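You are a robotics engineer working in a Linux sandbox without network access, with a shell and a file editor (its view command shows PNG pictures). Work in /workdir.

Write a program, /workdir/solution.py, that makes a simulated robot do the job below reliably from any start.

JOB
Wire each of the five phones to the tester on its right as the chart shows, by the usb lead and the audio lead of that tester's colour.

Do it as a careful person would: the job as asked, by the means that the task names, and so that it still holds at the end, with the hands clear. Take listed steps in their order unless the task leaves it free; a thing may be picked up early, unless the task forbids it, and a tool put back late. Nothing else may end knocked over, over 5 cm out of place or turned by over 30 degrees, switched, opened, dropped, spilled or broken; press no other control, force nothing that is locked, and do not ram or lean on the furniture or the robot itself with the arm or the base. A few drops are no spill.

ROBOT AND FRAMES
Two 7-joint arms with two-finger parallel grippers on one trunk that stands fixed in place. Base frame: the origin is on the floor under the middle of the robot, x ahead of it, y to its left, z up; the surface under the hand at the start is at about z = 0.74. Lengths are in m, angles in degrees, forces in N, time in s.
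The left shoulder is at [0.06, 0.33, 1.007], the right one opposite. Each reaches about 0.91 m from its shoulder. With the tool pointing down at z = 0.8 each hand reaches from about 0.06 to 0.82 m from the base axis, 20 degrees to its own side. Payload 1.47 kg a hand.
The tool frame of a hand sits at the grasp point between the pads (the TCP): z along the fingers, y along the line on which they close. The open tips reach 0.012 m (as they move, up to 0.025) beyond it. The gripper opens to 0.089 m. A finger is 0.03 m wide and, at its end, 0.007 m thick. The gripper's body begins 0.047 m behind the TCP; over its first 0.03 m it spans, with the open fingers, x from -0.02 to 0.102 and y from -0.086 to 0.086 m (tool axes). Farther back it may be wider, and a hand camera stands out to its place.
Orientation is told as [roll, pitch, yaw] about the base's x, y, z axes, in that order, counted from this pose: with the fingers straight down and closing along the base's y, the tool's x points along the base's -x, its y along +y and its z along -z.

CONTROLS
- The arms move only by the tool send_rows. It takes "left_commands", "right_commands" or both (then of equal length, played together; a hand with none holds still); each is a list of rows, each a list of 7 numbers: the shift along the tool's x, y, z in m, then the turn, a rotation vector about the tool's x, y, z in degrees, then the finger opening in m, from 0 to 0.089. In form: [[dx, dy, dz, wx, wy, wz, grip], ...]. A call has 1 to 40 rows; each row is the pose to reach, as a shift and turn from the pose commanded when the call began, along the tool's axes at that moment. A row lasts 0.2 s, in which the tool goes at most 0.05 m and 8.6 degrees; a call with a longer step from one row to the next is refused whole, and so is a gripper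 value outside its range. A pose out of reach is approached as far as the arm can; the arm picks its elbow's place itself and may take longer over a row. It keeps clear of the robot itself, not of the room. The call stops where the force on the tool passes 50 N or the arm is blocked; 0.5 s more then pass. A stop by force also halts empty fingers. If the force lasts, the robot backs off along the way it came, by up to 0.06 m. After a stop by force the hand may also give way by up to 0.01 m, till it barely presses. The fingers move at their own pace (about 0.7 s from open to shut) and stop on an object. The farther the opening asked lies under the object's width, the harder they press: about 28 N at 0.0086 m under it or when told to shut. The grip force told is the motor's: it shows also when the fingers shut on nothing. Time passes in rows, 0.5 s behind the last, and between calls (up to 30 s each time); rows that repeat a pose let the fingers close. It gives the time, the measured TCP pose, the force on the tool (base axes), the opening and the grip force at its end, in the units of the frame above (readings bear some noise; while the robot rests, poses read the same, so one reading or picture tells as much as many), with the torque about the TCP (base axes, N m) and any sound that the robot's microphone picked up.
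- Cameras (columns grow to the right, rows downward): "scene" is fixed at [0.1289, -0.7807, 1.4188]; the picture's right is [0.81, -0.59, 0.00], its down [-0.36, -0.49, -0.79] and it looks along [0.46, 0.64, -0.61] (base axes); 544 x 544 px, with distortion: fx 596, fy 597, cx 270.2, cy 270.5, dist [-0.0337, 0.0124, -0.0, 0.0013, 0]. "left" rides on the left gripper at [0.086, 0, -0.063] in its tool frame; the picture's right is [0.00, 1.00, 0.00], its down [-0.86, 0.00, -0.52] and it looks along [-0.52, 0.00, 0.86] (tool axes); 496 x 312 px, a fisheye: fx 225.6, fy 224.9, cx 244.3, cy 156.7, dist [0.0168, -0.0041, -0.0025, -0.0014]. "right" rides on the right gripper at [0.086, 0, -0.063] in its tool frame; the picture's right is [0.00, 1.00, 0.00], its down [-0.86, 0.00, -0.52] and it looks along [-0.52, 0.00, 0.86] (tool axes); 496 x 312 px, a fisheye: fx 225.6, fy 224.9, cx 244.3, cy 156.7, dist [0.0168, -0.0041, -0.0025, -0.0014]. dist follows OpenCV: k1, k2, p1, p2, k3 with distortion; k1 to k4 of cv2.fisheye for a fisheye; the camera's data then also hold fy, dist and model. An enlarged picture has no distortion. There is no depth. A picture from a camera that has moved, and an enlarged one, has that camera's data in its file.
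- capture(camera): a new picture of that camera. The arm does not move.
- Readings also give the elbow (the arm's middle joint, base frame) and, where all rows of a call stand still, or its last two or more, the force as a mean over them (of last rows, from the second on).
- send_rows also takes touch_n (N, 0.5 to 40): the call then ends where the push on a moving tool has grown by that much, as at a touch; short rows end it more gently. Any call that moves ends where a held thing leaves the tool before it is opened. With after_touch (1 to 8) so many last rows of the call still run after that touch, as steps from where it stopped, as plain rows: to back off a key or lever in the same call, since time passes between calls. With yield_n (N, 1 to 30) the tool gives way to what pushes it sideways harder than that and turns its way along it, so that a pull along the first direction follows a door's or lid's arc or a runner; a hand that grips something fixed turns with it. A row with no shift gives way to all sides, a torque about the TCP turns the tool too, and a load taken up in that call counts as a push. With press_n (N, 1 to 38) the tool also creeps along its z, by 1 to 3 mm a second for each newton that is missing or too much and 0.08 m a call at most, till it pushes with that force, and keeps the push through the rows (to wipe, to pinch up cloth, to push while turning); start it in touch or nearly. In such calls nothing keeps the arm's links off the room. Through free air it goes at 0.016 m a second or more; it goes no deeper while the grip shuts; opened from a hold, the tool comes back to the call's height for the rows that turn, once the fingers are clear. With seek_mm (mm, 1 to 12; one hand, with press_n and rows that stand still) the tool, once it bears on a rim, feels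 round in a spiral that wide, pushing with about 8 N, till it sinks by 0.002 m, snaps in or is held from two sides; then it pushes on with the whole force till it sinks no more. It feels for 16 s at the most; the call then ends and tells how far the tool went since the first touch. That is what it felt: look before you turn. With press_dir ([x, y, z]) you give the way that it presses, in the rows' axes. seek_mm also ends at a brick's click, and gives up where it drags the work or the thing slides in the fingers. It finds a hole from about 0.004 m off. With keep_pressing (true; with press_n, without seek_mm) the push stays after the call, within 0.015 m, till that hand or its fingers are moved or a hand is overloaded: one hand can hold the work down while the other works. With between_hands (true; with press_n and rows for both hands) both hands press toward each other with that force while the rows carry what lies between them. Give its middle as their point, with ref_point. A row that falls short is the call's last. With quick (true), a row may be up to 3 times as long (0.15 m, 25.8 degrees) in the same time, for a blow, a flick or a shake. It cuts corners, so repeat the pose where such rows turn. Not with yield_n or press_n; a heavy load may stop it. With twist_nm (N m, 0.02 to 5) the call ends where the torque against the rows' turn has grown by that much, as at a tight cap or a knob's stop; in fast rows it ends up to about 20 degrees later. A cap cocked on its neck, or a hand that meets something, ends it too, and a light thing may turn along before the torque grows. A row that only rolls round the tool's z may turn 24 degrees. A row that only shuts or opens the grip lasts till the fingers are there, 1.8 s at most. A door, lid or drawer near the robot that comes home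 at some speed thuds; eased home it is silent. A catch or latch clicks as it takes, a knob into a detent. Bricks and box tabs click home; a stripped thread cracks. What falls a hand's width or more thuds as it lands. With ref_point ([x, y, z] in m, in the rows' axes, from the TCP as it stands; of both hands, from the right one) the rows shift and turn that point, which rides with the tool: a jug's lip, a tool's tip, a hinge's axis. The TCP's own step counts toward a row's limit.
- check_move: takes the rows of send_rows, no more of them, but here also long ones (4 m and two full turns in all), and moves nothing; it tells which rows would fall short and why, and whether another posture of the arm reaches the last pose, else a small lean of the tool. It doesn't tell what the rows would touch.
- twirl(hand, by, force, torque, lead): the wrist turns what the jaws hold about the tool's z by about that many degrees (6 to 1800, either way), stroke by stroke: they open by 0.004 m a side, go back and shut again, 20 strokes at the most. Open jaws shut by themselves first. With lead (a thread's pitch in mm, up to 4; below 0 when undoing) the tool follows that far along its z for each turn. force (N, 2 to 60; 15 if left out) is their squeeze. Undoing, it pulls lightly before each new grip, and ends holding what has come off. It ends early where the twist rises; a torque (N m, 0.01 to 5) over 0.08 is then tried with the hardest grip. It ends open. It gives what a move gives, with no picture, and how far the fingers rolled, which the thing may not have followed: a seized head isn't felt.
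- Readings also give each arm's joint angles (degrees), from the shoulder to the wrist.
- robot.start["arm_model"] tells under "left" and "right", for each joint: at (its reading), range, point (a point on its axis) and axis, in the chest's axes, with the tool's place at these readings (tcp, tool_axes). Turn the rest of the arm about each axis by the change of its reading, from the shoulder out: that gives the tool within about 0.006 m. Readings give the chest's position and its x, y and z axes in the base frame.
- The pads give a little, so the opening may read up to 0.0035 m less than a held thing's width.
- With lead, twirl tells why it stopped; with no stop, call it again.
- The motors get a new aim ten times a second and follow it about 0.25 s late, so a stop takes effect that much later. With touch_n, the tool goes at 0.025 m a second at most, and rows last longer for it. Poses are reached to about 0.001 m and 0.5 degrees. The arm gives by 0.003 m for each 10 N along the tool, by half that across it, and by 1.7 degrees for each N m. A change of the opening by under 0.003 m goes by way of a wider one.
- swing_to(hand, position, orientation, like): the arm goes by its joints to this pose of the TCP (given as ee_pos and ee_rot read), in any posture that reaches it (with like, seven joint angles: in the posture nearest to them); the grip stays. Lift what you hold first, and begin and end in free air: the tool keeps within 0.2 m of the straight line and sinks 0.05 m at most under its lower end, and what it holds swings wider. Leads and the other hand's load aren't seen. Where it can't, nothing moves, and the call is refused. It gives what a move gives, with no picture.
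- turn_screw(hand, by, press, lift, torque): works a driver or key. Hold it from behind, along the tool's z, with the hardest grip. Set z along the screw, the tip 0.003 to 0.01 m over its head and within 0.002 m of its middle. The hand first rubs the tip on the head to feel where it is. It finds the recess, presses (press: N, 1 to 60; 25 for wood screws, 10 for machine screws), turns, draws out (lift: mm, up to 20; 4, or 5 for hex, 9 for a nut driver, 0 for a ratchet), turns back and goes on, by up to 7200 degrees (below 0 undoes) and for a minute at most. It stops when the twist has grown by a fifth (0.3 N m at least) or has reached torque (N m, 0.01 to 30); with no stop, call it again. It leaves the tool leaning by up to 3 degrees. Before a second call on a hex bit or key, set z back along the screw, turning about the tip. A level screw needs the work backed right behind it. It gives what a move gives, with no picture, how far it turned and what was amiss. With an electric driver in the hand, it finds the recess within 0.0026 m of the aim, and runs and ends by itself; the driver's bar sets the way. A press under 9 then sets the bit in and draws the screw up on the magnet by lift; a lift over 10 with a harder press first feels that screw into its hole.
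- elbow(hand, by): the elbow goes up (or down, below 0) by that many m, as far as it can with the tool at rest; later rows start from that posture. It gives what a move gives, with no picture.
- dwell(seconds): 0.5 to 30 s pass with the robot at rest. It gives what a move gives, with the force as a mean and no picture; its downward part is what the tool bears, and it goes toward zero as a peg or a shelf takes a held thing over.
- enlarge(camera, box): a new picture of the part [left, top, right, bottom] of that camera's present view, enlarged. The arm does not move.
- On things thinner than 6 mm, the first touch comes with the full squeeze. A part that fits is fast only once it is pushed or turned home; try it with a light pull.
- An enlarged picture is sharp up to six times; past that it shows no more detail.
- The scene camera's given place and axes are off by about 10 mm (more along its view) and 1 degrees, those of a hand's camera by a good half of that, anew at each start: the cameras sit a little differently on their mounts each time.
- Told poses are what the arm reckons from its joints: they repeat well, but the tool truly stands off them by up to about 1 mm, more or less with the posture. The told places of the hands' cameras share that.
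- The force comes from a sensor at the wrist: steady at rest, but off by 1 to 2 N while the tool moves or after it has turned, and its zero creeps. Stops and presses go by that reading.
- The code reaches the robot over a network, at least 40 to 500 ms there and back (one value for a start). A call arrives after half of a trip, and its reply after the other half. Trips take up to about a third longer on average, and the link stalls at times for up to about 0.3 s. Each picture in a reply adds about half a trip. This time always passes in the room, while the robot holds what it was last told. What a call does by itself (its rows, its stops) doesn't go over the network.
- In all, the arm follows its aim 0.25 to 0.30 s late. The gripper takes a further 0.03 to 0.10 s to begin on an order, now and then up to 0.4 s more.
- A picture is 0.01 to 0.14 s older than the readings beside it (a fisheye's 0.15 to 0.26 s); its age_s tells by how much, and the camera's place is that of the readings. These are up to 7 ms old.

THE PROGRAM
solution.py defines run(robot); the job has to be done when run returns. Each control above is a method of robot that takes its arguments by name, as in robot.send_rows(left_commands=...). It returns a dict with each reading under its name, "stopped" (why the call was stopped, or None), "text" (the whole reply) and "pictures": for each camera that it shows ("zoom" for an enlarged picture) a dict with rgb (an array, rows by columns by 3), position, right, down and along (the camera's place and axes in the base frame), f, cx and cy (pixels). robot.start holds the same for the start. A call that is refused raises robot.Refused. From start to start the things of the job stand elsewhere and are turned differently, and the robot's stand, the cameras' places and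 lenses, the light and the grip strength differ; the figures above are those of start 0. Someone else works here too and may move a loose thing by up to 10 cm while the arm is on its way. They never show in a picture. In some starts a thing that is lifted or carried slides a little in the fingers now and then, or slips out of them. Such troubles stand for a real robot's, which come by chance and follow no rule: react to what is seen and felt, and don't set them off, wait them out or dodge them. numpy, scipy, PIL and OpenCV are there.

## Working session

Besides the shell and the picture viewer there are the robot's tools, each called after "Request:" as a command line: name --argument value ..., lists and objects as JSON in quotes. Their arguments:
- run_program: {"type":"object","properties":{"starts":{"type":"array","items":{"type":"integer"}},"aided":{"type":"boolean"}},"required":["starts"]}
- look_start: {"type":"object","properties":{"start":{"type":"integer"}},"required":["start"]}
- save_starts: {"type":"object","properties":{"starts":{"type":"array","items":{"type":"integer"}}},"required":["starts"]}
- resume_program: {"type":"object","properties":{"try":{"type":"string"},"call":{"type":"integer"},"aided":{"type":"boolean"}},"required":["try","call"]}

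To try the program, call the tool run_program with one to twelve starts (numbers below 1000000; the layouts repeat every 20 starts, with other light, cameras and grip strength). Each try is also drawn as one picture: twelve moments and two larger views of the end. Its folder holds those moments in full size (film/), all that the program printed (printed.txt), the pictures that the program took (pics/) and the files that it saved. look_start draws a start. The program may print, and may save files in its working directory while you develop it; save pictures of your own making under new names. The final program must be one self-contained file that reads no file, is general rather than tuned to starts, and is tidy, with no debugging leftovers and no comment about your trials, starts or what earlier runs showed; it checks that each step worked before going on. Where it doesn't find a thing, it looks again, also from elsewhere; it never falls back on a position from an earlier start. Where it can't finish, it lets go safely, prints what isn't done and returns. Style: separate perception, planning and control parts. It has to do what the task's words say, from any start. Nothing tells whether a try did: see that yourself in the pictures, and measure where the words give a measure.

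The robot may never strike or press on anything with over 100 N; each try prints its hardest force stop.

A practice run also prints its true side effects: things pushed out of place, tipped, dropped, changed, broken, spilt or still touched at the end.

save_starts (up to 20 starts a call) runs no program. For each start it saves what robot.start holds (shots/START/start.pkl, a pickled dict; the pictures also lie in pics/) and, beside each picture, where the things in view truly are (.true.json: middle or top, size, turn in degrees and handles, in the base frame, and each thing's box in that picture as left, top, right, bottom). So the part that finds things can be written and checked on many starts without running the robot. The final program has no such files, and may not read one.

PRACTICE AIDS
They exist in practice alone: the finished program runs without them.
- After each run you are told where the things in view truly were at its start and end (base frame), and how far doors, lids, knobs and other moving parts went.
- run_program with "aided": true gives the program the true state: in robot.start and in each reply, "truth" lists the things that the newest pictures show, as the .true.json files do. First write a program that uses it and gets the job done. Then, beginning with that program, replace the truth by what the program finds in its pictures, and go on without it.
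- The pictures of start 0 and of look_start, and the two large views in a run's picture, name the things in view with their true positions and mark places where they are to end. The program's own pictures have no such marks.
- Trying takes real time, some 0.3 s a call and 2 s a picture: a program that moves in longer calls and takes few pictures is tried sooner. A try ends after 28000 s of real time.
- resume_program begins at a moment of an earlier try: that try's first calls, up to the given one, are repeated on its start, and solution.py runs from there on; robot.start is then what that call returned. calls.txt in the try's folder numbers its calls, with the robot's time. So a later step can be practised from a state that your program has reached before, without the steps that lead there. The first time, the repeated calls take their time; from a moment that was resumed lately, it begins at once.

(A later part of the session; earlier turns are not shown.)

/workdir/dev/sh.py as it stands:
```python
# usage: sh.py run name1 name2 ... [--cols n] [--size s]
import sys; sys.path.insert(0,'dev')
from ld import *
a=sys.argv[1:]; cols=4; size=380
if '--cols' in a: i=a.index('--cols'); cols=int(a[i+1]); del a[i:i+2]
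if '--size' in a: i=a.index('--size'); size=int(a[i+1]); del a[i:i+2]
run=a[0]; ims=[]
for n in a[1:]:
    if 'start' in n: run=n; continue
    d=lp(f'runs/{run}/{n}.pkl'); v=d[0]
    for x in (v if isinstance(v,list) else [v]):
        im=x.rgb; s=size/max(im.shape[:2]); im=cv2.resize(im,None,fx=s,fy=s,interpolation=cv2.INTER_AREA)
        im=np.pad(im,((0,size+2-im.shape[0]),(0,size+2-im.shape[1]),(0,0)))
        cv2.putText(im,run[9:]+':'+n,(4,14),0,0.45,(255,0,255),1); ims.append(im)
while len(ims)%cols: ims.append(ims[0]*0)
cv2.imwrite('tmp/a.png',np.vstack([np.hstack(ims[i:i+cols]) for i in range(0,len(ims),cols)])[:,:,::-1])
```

View /workdir/tmp/a.png

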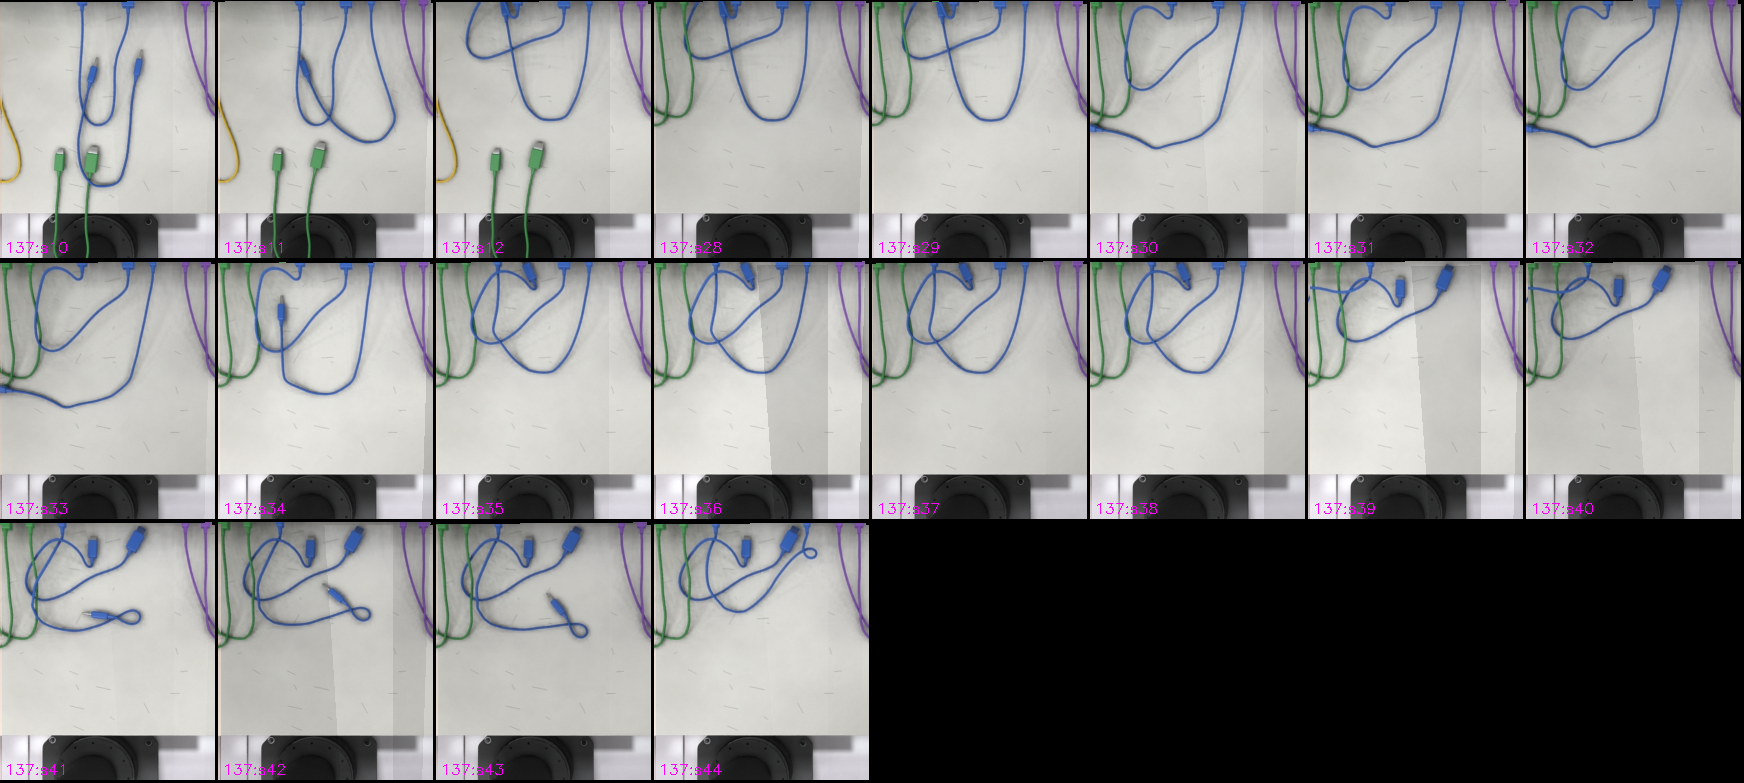

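```bash
cd /workdir && grep -H -B2 "^held.*droop -[5-9]\|^held.*droop -1" runs/0{19,28,29}_*/log.txt | grep -v "^--" | cut -c1-160 | sed 's/runs.//; s/.log.txt//' ; grep -h "^gaps" runs/0{19,28,29}_*/log.txt | grep -o "float64([-0-9.]*)" | tr -d 'float()' | sed 's/^64//' | sort -n | awk '{print int($1*2)/2}' | uniq -c | tr '\n' ';'; python3 dev/sh.py 029_start137 close11 held08 seat01 028_start106 close08 held05 029_start133 close29 held10 029_start126 close08 held05 held06 --cols 5 --size 370
```

```text
019_start83-saved held 3 wall 359
019_start83-fit (0.9,-2.1) yaw -2.5 23.5x9.4 m0.26
019_start83:held reach [17.4 0.0 5.9] plug [0.1 -0.6 0.6] droop -1.5 mouth [0.0 -0.4 -0.1]
019_start87-saved held 8 wall 1233
019_start87-fit (1.7,0.6) yaw 1.8 25.2x10.1 m0.25
019_start87:held reach [17.6 0.0 0.3] plug [-3.1 1.1 3.7] droop -9.5 mouth [0.0 -0.2 0.1]
019_start87-saved held 12 wall 1842
019_start87-fit (0.2,0.7) yaw 0.3 23.3x10.2 m0.16
019_start87:held reach [18.1 0.0 5.9] plug [-0.2 0.5 0.4] droop -1.0 mouth [0.0 -0.2 -0.3]
019_start88-saved held 17 wall 2121
019_start88-fit (0.4,-0.7) yaw 0.0 23.5x9.9 m0.17
019_start88:held reach [18.0 0.0 4.5] plug [-0.3 -0.7 0.6] droop -1.5 mouth [0.0 -0.1 -0.2]
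019_start88-saved held 18 wall 2163
019_start88-fit (0.3,-0.7) yaw -0.0 23.5x9.8 m0.17
019_start88:held reach [17.9 0.0 4.4] plug [-0.5 -0.6 0.6] droop -1.5 mouth [0.0 -0.6 -0.2]
019_start88-saved held 20 wall 2333
019_start88-fit (0.8,-0.5) yaw 0.6 28.8x16.8 m0.16
019_start88:held reach [17.8 0.0 4.4] plug [0.2 -0.8 0.5] droop -1.0 mouth [0.0 -0.4 0.2]
019_start89-saved held 17 wall 2549
019_start89-fit (1.4,-1.3) yaw -1.2 23.5x9.3 m0.25
019_start89:held reach [17.4 0.0 5.3] plug [0.6 -0.4 0.6] droop -1.5 mouth [0.0 -0.2 0.1]
019_start91-saved held 5 wall 964
019_start91-fit (1.7,0.0) yaw -1.2 24.7x12.9 m0.19
019_start91:held reach [17.7 0.0 4.6] plug [0.8 0.9 0.6] droop -1.5 mouth [0.0 0.4 0.1]
019_start91-saved held 6 wall 1035
019_start91-fit (2.6,0.6) yaw 0.2 29.0x16.5 m0.16
019_start91:held reach [17.8 0.0 4.7] plug [1.6 0.7 0.7] droop -1.5 mouth [0.0 0.0 0.0]
019_start91-saved held 7 wall 1155
019_start91-fit (1.8,-1.0) yaw -2.6 23.5x9.9 m0.22
019_start91:held reach [19.0 0.0 4.7] plug [1.0 0.6 0.6] droop -1.5 mouth [0.0 -0.0 0.1]
019_start91-saved held 9 wall 1460
019_start91-fit (2.9,0.6) yaw -0.1 29.0x16.1 m0.18
019_start91:held reach [18.4 0.0 4.5] plug [1.9 1.0 0.7] droop -1.5 mouth [0.0 0.1 0.1]
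019_start91-saved held 14 wall 2184
019_start91-fit (1.1,2.0) yaw 2.0 23.4x9.8 m0.20
019_start91:held reach [17.5 0.0 4.6] plug [0.4 0.8 0.6] droop -1.5 mouth [0.0 -0.2 0.2]
019_start92-saved held 4 wall 1337
019_start92-fit (1.3,-1.5) yaw -2.0 23.3x9.9 m0.19
019_start92:held reach [17.7 0.0 4.7] plug [0.8 -0.4 0.4] droop -1.0 mouth [0.0 0.2 -0.1]
019_start93-saved held 1 wall 216
019_start93-fit (0.8,-1.3) yaw -1.3 23.4x9.5 m0.23
019_start93:held reach [18.0 0.0 5.6] plug [0.3 -0.5 0.4] droop -1.0 mouth [0.0 -0.3 -0.1]
019_start93-saved held 12 wall 1489
019_start93-fit (1.8,-0.4) yaw -1.1 23.5x9.8 m0.20
019_start93:held reach [17.4 0.0 5.1] plug [1.1 0.2 0.6] droop -1.5 mouth [0.0 -0.2 0.1]
019_start93-saved held 13 wall 1685
019_start93-fit (1.0,-0.4) yaw -1.3 23.3x9.8 m0.19
019_start93:held reach [17.9 0.0 5.1] plug [0.4 0.3 0.4] droop -1.0 mouth [0.0 -0.2 0.0]
019_start96-saved held 4 wall 583
019_start96-fit (2.5,0.4) yaw -0.6 29.1x16.9 m0.18
019_start96:held reach [18.2 0.0 4.6] plug [1.4 0.7 0.7] droop -1.5 mouth [0.0 -0.4 0.1]
019_start96-saved held 7 wall 1446
019_start96-fit (1.4,0.5) yaw 0.5 28.8x17.1 m0.19
019_start96:held reach [17.6 0.0 4.4] plug [0.8 0.2 0.5] droop -1.0 mouth [0.0 -0.2 -0.1]
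019_start96-saved held 8 wall 1521
019_start96-fit (1.1,0.3) yaw 0.3 24.6x13.2 m0.16
019_start96:held reach [18.5 0.0 4.5] plug [0.5 0.1 0.4] droop -1.0 mouth [0.0 -0.1 0.3]
019_start96-saved held 10 wall 1869
019_start96-fit (1.5,0.6) yaw 0.1 23.6x9.7 m0.26
019_start96:held reach [18.8 0.0 4.5] plug [0.6 0.5 0.6] droop -1.5 mouth [0.0 -0.1 0.0]
019_start96-saved held 13 wall 2211
019_start96-fit (1.6,1.1) yaw 0.9 23.4x10.0 m0.19
019_start96:held reach [17.7 0.0 4.7] plug [1.0 0.6 0.4] droop -1.0 mouth [0.0 0.1 -0.0]
019_start96-saved held 17 wall 2626
019_start96-fit (1.5,-0.0) yaw -0.6 23.4x10.1 m0.17
019_start96:held reach [17.0 0.0 5.0] plug [0.8 0.3 0.6] droop -1.5 mouth [0.0 0.0 0.4]
019_start97-saved held 1 wall 242
019_start97-fit (-0.0,-1.1) yaw -0.0 28.9x16.6 m0.16
019_start97:held reach [17.6 0.0 4.5] plug [-0.9 -1.0 0.7] droop -1.5 mouth [0.0 -0.2 0.0]
019_start97-saved held 13 wall 1652
019_start97-fit (1.1,0.0) yaw 0.3 23.4x9.8 m0.21
019_start97:held reach [17.3 0.0 4.9] plug [0.3 -0.1 0.6] droop -1.5 mouth [0.0 0.3 0.3]
019_start97-saved held 14 wall 1701
019_start97-fit (0.5,-0.3) yaw 0.2 23.4x9.7 m0.18
019_start97:held reach [17.7 0.0 4.7] plug [-0.2 -0.3 0.6] droop -1.5 mouth [0.0 -0.0 0.3]
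019_start97-saved held 18 wall 2087
019_start97-fit (-0.2,-0.8) yaw -0.2 23.4x10.1 m0.17
019_start97:held reach [18.4 0.0 4.6] plug [-0.7 -0.7 0.4] droop -1.0 mouth [0.0 -0.2 0.3]
019_start99-saved held 3 wall 491
019_start99-fit (0.5,-0.8) yaw -0.0 24.6x12.3 m0.22
019_start99:held reach [22.2 0.0 4.3] plug [-0.3 -0.6 0.6] droop -1.5 mouth [0.0 -0.0 0.1]
019_start99-saved held 4 wall 583
019_start99-fit (2.3,-0.7) yaw -0.5 29.0x16.3 m0.16
019_start99:held reach [21.4 0.0 4.4] plug [1.5 -0.2 0.7] droop -1.5 mouth [0.0 -0.1 0.0]
019_start99-saved held 14 wall 1561
019_start99-fit (2.3,-1.1) yaw -0.7 28.9x16.7 m0.16
019_start99:held reach [21.1 0.0 4.5] plug [1.5 -0.4 0.7] droop -1.5 mouth [0.0 -0.1 0.3]
019_start99-saved held 16 wall 1797
019_start99-fit (0.3,-1.8) yaw -2.6 23.5x9.8 m0.18
019_start99:held reach [18.6 0.0 4.5] plug [-0.4 -0.3 0.6] droop -1.5 mouth [0.0 -0.3 0.0]
028_start100-saved held 5 wall 600
028_start100-fit (1.0,-1.1) yaw -2.1 23.4x9.9 m0.17
028_start100:held reach [18.1 0.0 5.0] plug [0.2 0.0 0.6] droop -1.5 mouth [0.0 -0.3 -0.3]
028_start100-saved held 12 wall 1249
028_start100-fit (1.5,0.8) yaw 1.1 23.3x10.1 m0.18
028_start100:held reach [17.9 0.0 4.5] plug [1.1 0.1 0.4] droop -1.0 mouth [0.0 -0.1 0.3]
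028_start100-saved held 17 wall 1702
028_start100-fit (2.0,0.8) yaw 1.1 28.8x17.3 m0.18
028_start100:held reach [17.3 0.0 4.3] plug [1.2 0.1 0.7] droop -1.5 mouth [0.0 -0.0 0.0]
028_start101-saved held 6 wall 765
028_start101-fit (1.3,-0.2) yaw 0.2 23.5x10.1 m0.16
028_start101:held reach [17.5 0.0 4.8] plug [0.6 -0.3 0.6] droop -1.5 mouth [0.0 0.0 -0.1]
028_start102-saved held 1 wall 223
028_start102-fit (0.1,0.3) yaw 1.1 23.3x9.3 m0.22
028_start102:held reach [17.7 0.0 5.6] plug [-0.4 -0.4 0.4] droop -1.0 mouth [0.0 -0.4 0.1]
028_start102-saved held 7 wall 669
028_start102-fit (0.7,0.8) yaw 1.5 23.3x9.7 m0.19
028_start102:held reach [17.6 0.0 5.5] plug [0.3 -0.2 0.4] droop -1.0 mouth [0.0 -0.0 0.2]
028_start102-saved held 9 wall 873
028_start102-fit (1.9,-0.1) yaw 0.6 28.7x17.1 m0.17
028_start102:held reach [17.1 0.0 4.5] plug [1.3 -0.4 0.5] droop -1.0 mouth [0.0 0.1 0.0]
028_start104-saved held 17 wall 1915
028_start104-fit (1.1,0.7) yaw 0.2 23.3x10.1 m0.17
028_start104:held reach [17.6 0.0 1.2] plug [0.6 0.7 0.4] droop -1.0 mouth [0.0 0.3 -0.1]
028_start106-saved held 4 wall 459
028_start106-fit (0.9,-0.3) yaw 1.5 25.7x10.5 m0.26
028_start106:held reach [17.6 0.0 4.0] plug [-4.5 -1.6 4.7] droop -12.0 mouth [0.0 -0.2 0.0]
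028_start106-saved held 9 wall 1126
028_start106-fit (1.1,0.7) yaw 0.8 29.0x16.8 m0.18
028_start106:held reach [17.7 0.0 4.9] plug [0.2 0.0 0.7] droop -1.5 mouth [0.0 0.1 -0.1]
028_start106-saved held 10 wall 1174
028_start106-fit (1.3,0.7) yaw 1.0 24.4x13.2 m0.17
028_start106:held reach [17.6 0.0 5.0] plug [0.8 -0.1 0.4] droop -1.0 mouth [0.0 0.3 0.2]
028_start106-saved held 12 wall 1306
028_start106-fit (1.3,0.1) yaw 0.3 24.4x12.6 m0.17
028_start106:held reach [18.2 0.0 4.8] plug [0.8 -0.2 0.4] droop -1.0 mouth [0.0 0.2 -0.1]
028_start106-saved held 13 wall 1496
028_start106-fit (1.0,0.9) yaw 1.8 23.3x9.9 m0.18
028_start106:held reach [16.9 0.0 1.2] plug [0.5 -0.1 0.4] droop -1.0 mouth [0.0 -0.1 -0.1]
028_start106-saved held 22 wall 2867
028_start106-fit (1.0,-0.2) yaw 0.3 24.1x10.3 m0.19
028_start106:held reach [17.6 0.0 -0.1] plug [-1.4 -0.4 2.2] droop -5.5 mouth [0.0 0.0 0.1]
028_start106-saved held 23 wall 2933
028_start106-fit (10.7,0.1) yaw 0.1 24.8x9.2 m0.26
028_start106:held reach [18.5 0.0 1.1] plug [7.3 -0.2 2.5] droop -6.5 mouth [0.0 -0.0 -0.1]
028_start107-saved held 7 wall 751
028_start107-fit (0.8,1.8) yaw 4.0 23.3x9.3 m0.22
028_start107:held reach [17.3 0.0 4.7] plug [0.3 -0.6 0.4] droop -1.0 mouth [0.0 0.1 -0.2]
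028_start107-saved held 22 wall 2303
028_start107-fit (6.5,0.8) yaw 0.3 30.0x16.6 m0.21
028_start107:held reach [18.0 0.0 -0.3] plug [3.2 1.2 2.5] droop -5.5 mouth [0.0 -0.2 -0.6]
028_start111-saved held 6 wall 618
028_start111-fit (0.6,-0.0) yaw 0.6 23.3x10.0 m0.16
028_start111:held reach [18.1 0.0 4.8] plug [0.1 -0.4 0.4] droop -1.0 mouth [0.0 -0.2 -0.2]
028_start111-saved held 18 wall 2164
028_start111-fit (1.6,0.4) yaw 0.8 24.4x13.1 m0.18
028_start111:held reach [17.6 0.0 0.3] plug [1.1 -1.2 0.4] droop -1.0 mouth [0.0 0.5 0.3]
028_start112-saved held 6 wall 591
028_start112-fit (1.0,2.5) yaw 3.3 23.3x9.5 m0.21
028_start112:held reach [18.0 0.0 5.3] plug [0.6 0.6 0.4] droop -1.0 mouth [0.0 0.3 0.2]
028_start112-saved held 19 wall 1617
028_start112-fit (0.7,-0.8) yaw -1.3 23.3x9.9 m0.18
028_start112:held reach [17.4 0.0 5.9] plug [0.2 -0.0 0.4] droop -1.0 mouth [0.0 0.3 0.3]
028_start114-saved held 3 wall 348
028_start114-fit (0.8,1.1) yaw -0.3 23.3x9.5 m0.23
028_start114:held reach [17.6 0.0 5.0] plug [0.3 1.3 0.4] droop -1.0 mouth [0.0 0.3 -0.0]
028_start114-saved held 4 wall 394
028_start114-fit (1.8,1.3) yaw -0.0 23.5x9.5 m0.23
028_start114:held reach [17.7 0.0 5.2] plug [1.0 1.4 0.6] droop -1.5 mouth [0.0 -0.2 0.2]
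028_start115-saved held 14 wall 1577
028_start115-fit (0.6,-0.1) yaw -0.5 23.4x9.9 m0.17
028_start115:held reach [17.6 0.0 4.8] plug [-0.1 0.2 0.6] droop -1.5 mouth [0.0 0.2 0.5]
028_start115-saved held 15 wall 1629
028_start115-fit (1.1,-1.1) yaw -0.7 28.7x16.4 m0.17
028_start115:held reach [17.3 0.0 5.1] plug [0.6 -0.3 0.5] droop -1.0 mouth [0.0 0.0 -0.2]
028_start118-saved held 1 wall 185
028_start118-fit (1.0,0.3) yaw 0.7 23.3x9.9 m0.23
028_start118:held reach [17.8 0.0 5.1] plug [0.5 -0.2 0.4] droop -1.0 mouth [0.0 -0.3 0.1]
029_start121-saved held 6 wall 846
029_start121-fit (1.3,-0.3) yaw 1.3 23.3x10.3 m0.18
029_start121:held reach [18.2 0.0 5.0] plug [0.8 -1.0 0.4] droop -1.0 mouth [0.0 -0.1 0.2]
029_start122-saved held 2 wall 251
029_start122-fit (3.4,0.0) yaw -0.9 23.4x9.6 m0.19
029_start122:held reach [16.8 0.0 1.1] plug [2.7 0.6 0.6] droop -1.5 mouth [0.0 -0.4 0.0]
029_start122-saved held 11 wall 1151
029_start122-fit (1.6,0.1) yaw -0.9 23.3x10.0 m0.18
029_start122:held reach [17.9 0.0 4.3] plug [1.1 0.7 0.4] droop -1.0 mouth [0.0 0.1 0.2]
029_start122-saved held 17 wall 1684
029_start122-fit (1.1,1.1) yaw -0.2 24.5x12.9 m0.14
029_start122:held reach [23.3 0.0 4.0] plug [0.6 1.2 0.4] droop -1.0 mouth [0.0 0.3 0.4]
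029_start123-saved held 5 wall 622
029_start123-fit (-0.1,-1.2) yaw -2.2 23.3x9.2 m0.19
029_start123:held reach [17.7 0.0 4.5] plug [-0.5 0.1 0.4] droop -1.0 mouth [0.0 0.1 -0.2]
029_start123-saved held 6 wall 675
029_start123-fit (1.4,-1.1) yaw 0.0 23.5x10.1 m0.16
029_start123:held reach [17.7 0.0 4.4] plug [0.6 -1.2 0.6] droop -1.5 mouth [0.0 -0.2 -0.1]
029_start124-saved held 17 wall 1729
029_start124-fit (1.4,-2.8) yaw -3.5 24.5x12.0 m0.20
029_start124:held reach [17.5 0.0 5.0] plug [0.8 -0.7 0.4] droop -1.0 mouth False
029_start124-saved held 18 wall 1764
029_start124-fit (1.5,-2.3) yaw -2.0 28.9x15.9 m0.19
029_start124:held reach [17.1 0.0 0.9] plug [0.9 -0.8 0.5] droop -1.0 mouth [0.0 -0.0 -0.1]
029_start125-saved held 5 wall 682
029_start125-fit (1.7,-0.4) yaw -0.0 28.8x17.1 m0.17
029_start125:held reach [18.1 0.0 4.4] plug [1.1 -0.4 0.5] droop -1.0 mouth [0.0 -0.1 0.3]
029_start125-saved held 8 wall 873
029_start125-fit (3.1,-0.3) yaw 0.3 23.3x10.1 m0.19
029_start125:held reach [17.9 0.0 4.5] plug [2.5 -0.4 0.4] droop -1.0 mouth [0.0 -0.2 0.3]
029_start125-saved held 9 wall 1001
029_start125-fit (1.7,0.6) yaw 0.1 28.8x17.1 m0.18
029_start125:held reach [16.9 0.0 5.4] plug [1.1 0.6 0.5] droop -1.0 mouth [0.0 0.4 -0.2]
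029_start125-saved held 12 wall 1274
029_start125-fit (0.7,1.0) yaw 0.9 23.4x10.5 m0.20
029_start125:held reach [18.2 0.0 5.5] plug [0.1 0.5 0.4] droop -1.0 mouth [0.0 0.8 -0.2]
029_start126-saved held 3 wall 415
029_start126-fit (2.0,-0.9) yaw -1.8 23.3x10.0 m0.22
029_start126:held reach [17.4 0.0 3.6] plug [1.5 0.2 0.4] droop -1.0 mouth [0.0 -0.3 1.6]
029_start126-saved held 5 wall 654
029_start126-fit (2.2,-1.2) yaw -2.5 23.4x10.1 m0.22
029_start126:held reach [17.6 0.0 1.0] plug [1.5 0.2 0.6] droop -1.5 mouth [0.0 -0.3 1.8]
029_start126-saved held 8 wall 1047
029_start126-fit (1.8,-0.3) yaw -1.6 23.5x9.7 m0.20
029_start126:held reach [18.0 0.0 3.6] plug [1.1 0.6 0.6] droop -1.5 mouth [0.0 -0.1 1.6]
029_start126-saved held 9 wall 1110
029_start126-fit (2.5,-0.5) yaw -1.5 23.5x9.3 m0.23
029_start126:held reach [21.2 0.0 0.4] plug [1.8 0.4 0.6] droop -1.5 mouth [0.0 -0.4 1.6]
029_start126-saved held 10 wall 1203
029_start126-fit (1.8,-0.7) yaw -2.0 23.4x9.7 m0.22
029_start126:held reach [17.4 0.0 3.7] plug [1.1 0.5 0.6] droop -1.5 mouth [0.0 -0.4 1.5]
029_start126-saved held 12 wall 1322
029_start126-fit (0.9,-0.5) yaw -0.9 24.5x13.1 m0.16
029_start126:held reach [17.4 0.0 3.4] plug [0.2 0.2 0.6] droop -1.5 mouth [0.0 -0.4 1.5]
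029_start126-saved held 15 wall 1647
029_start126-fit (1.3,1.4) yaw 1.9 23.4x10.2 m0.19
029_start126:held reach [17.7 0.0 4.4] plug [0.8 0.4 0.4] droop -1.0 mouth [0.0 -0.4 -0.1]
029_start126-saved held 18 wall 1777
029_start126-fit (6.5,0.3) yaw 0.1 28.8x16.7 m0.14
029_start126:held reach [18.0 0.0 0.3] plug [6.0 0.6 0.5] droop -1.0 mouth [0.0 -0.5 1.5]
029_start126-saved held 19 wall 1862
029_start126-fit (1.7,0.0) yaw -0.3 28.8x16.5 m0.18
029_start126:held reach [18.3 0.0 3.5] plug [1.2 0.4 0.5] droop -1.0 mouth [0.0 -0.4 2.0]
029_start126-saved held 23 wall 2116
029_start126-fit (2.2,-0.4) yaw -1.2 23.3x9.2 m0.25
029_start126:held reach [17.6 0.0 3.5] plug [1.8 0.4 0.4] droop -1.0 mouth [0.0 -0.6 1.7]
029_start128-saved held 5 wall 567
029_start128-fit (1.2,0.8) yaw 0.8 23.3x9.8 m0.22
029_start128:held reach [17.7 0.0 5.3] plug [0.6 0.3 0.4] droop -1.0 mouth [0.0 -0.1 0.2]
029_start128-saved held 9 wall 903
029_start128-fit (1.5,1.0) yaw 0.3 28.8x17.2 m0.19
029_start128:held reach [17.0 0.0 5.2] plug [0.9 0.6 0.5] droop -1.0 mouth [0.0 0.1 -0.0]
029_start128-saved held 10 wall 945
029_start128-fit (1.2,0.9) yaw 1.1 24.5x13.4 m0.17
029_start128:held reach [17.7 0.0 5.2] plug [0.6 0.1 0.4] droop -1.0 mouth [0.0 0.3 -0.2]
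029_start128-saved held 11 wall 1048
029_start128-fit (0.6,0.8) yaw 1.0 23.3x10.0 m0.18
029_start128:held reach [17.8 0.0 5.2] plug [0.1 0.2 0.4] droop -1.0 mouth [0.0 0.1 -0.2]
029_start128-saved held 15 wall 1470
029_start128-fit (0.5,-0.0) yaw -0.6 23.3x9.8 m0.16
029_start128:held reach [18.3 0.0 4.9] plug [-0.0 0.3 0.4] droop -1.0 mouth [0.0 -0.1 0.0]
029_start133-saved held 5 wall 585
029_start133-fit (1.1,0.9) yaw 1.0 23.3x10.2 m0.16
029_start133:held reach [17.9 0.0 5.0] plug [0.7 0.4 0.4] droop -1.0 mouth [0.0 0.2 0.2]
029_start133-saved held 10 wall 1568
029_start133-fit (4.0,-0.6) yaw -1.4 27.2x10.0 m0.17
029_start133:held reach [18.3 0.0 4.5] plug [-1.8 0.3 4.7] droop -12.0 mouth [0.0 -0.2 -0.1]
029_start136-saved held 5 wall 515
029_start136-fit (0.5,-1.6) yaw -1.7 23.3x10.2 m0.24
029_start136:held reach [18.2 0.0 5.0] plug [-0.0 -0.6 0.4] droop -1.0 mouth [0.0 -0.2 0.1]
029_start136-saved held 17 wall 1710
029_start136-fit (0.3,-1.2) yaw -1.0 23.4x10.0 m0.19
029_start136:held reach [17.6 0.0 5.1] plug [-0.2 -0.5 0.4] droop -1.0 mouth [0.0 -0.1 0.3]
029_start136-saved held 18 wall 1746
029_start136-fit (0.6,-1.6) yaw -2.3 23.4x10.5 m0.20
029_start136:held reach [17.8 0.0 1.4] plug [0.1 -0.4 0.4] droop -1.0 mouth [0.0 -0.4 0.3]
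029_start137-saved held 8 wall 678
029_start137-fit (12.3,0.7) yaw 1.0 26.2x10.4 m0.18
029_start137:held reach [17.8 0.0 0.9] plug [6.6 -0.1 4.7] droop -12.0 mouth [0.0 0.0 -0.2]
029_start137-saved held 13 wall 1119
029_start137-fit (1.3,1.0) yaw 0.8 23.3x10.0 m0.21
029_start137:held reach [18.2 0.0 4.5] plug [0.9 0.5 0.4] droop -1.0 mouth [0.0 -0.0 0.4]
029_start137-saved held 14 wall 1160
029_start137-fit (1.6,1.1) yaw 1.0 23.4x10.2 m0.19
029_start137:held reach [17.8 0.0 4.8] plug [1.1 0.5 0.4] droop -1.0 mouth [0.0 -0.1 0.3]
029_start137-saved held 23 wall 2255
029_start137-fit (-3.9,0.6) yaw 0.8 25.8x13.0 m0.15
029_start137:held reach [17.2 0.0 0.6] plug [-8.2 -0.0 4.1] droop -10.5 mouth [0.0 0.1 0.2]
029_start139-saved held 1 wall 173
029_start139-fit (0.5,0.9) yaw 1.0 23.3x9.7 m0.21
029_start139:held reach [17.9 0.0 4.9] plug [-0.0 0.3 0.4] droop -1.0 mouth [0.0 0.0 -0.1]
029_start139-saved held 3 wall 353
029_start139-fit (0.6,0.6) yaw 0.6 24.6x12.8 m0.22
029_start139:held reach [18.4 0.0 5.2] plug [-0.2 0.0 0.6] droop -1.5 mouth [0.0 0.1 0.0]
      8 -9;      1 -2.5;      4 -1.5;      7 -1;     59 -0.5;    836 0;     92 0.5;     20 1;      3 1.5;      6 2;      2 2.5;      1 3;      1 4;      1 5;      1 5.5;      1 8;
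```

View /workdir/tmp/a.png

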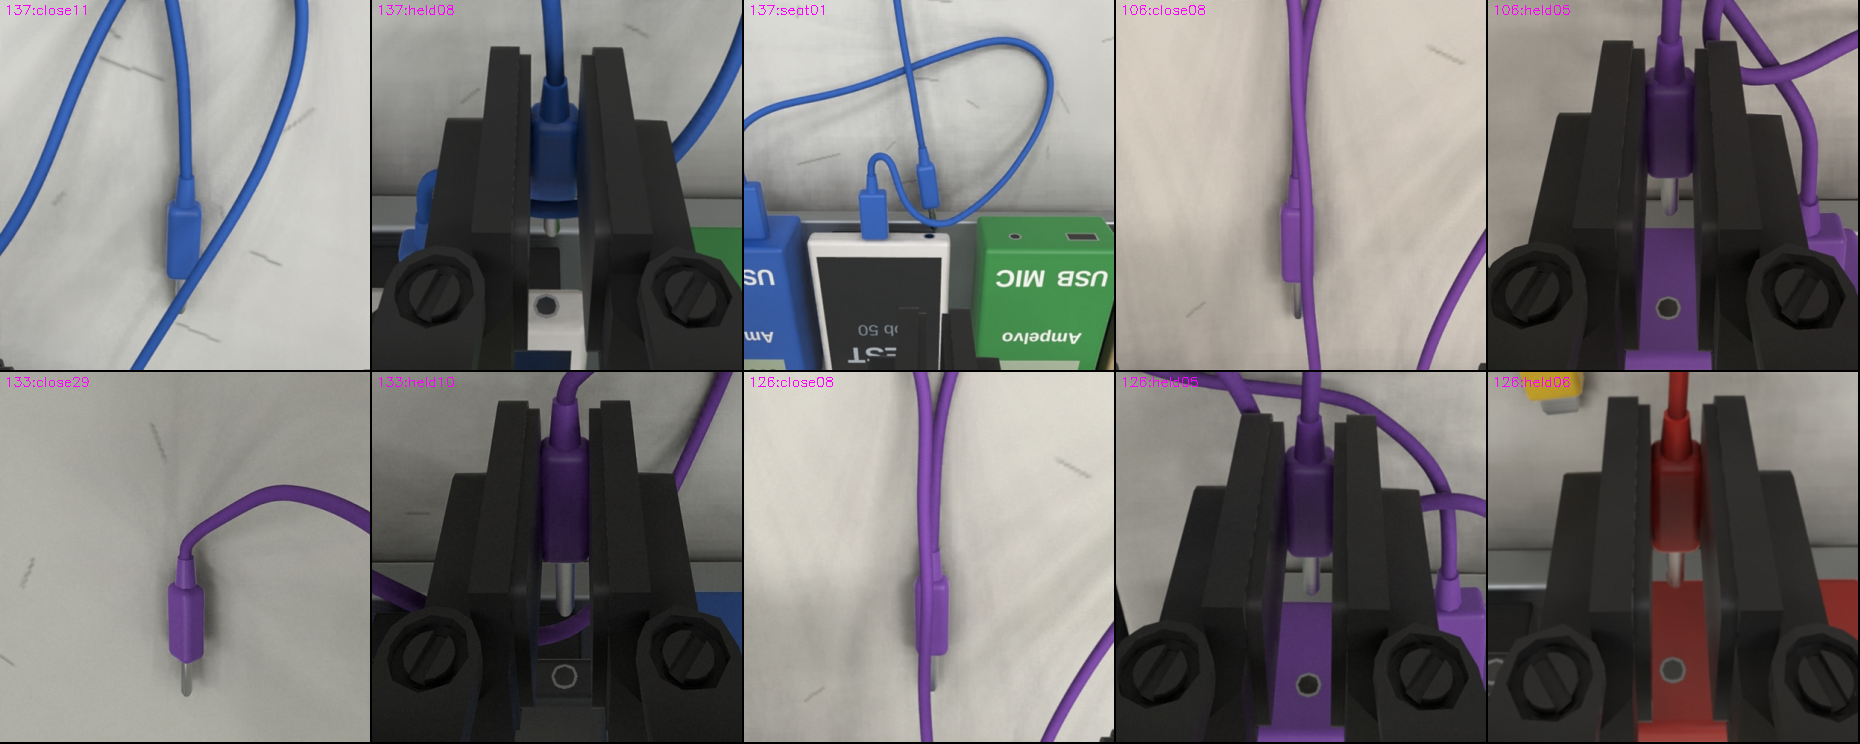

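```bash
cd /workdir && grep -E "^offers|^leads|saved survey|^move" runs/029_start129/log.txt | awk '/survey 22/,/survey 25/' | cut -c1-260; python3 dev/sv.py 029:129 @-0.2,0.24 15 16 21-24 32-34 41
```

```text
saved survey 22 wall 1274
leads [('bu', [('(-96.8,257.2)', -25), ('(-94.3,197.7)', -2)]), ('pu', [('(-48.8,-187.6)', -14), ('(-111.8,-303.5)', 4)]), ('pa', [('(-67.0,-225.0)', -33), ('(-111.1,-260.1)', 4)])]
offers bup/lr:31.7 but/r:35.6 bup/lb:37.1 put/r:52.8 pat/r:53.2 pap/rr:57.0 pup/rr:58.8 bap/r:69.0 bat/rb:69.1 bap/rr:77.8
move bup/lr grasp (-249.0,262.6) 86 open 12.5 None shift (0.0,0.0) landing (-80.0,-48.0)
saved survey 23 wall 1357
leads [('bu', [('(-100.7,33.4)', 23), ('(-100.1,-14.5)', 25)]), ('pu', [('(-66.7,-224.9)', -33), ('(-111.4,-303.2)', 4)]), ('pa', [('(-48.6,-187.3)', -14), ('(-111.0,-259.9)', 3)])]
offers but/r:36.9 bup/rr:38.2 but/lb:41.0 put/r:51.9 pup/rr:57.2 pat/r(5)<bup/rr:63.2 pap/rr(10)<bup/rr:64.9 bap/r:69.0 bat/rb:69.0 bap/rr:82.2
saved survey 24 wall 1408
leads [('bu', [('(-107.5,-398.6)', -22)]), ('ba', [None, ('(-94.4,-359.1)', -20)]), ('pu', [('(-49.0,-187.7)', -13), ('(-111.8,-303.6)', 5)]), ('pa', [('(-67.0,-225.2)', -33), ('(-111.2,-260.3)', 3)])]
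offers bup/r:19.0 pat/r:72.2 put/r:73.4 pup/rr:76.5 pap/rr:77.5 bat/rb:87.9 bat/r:91.0 bat/rr:92.9
saved survey 25 wall 1426
```

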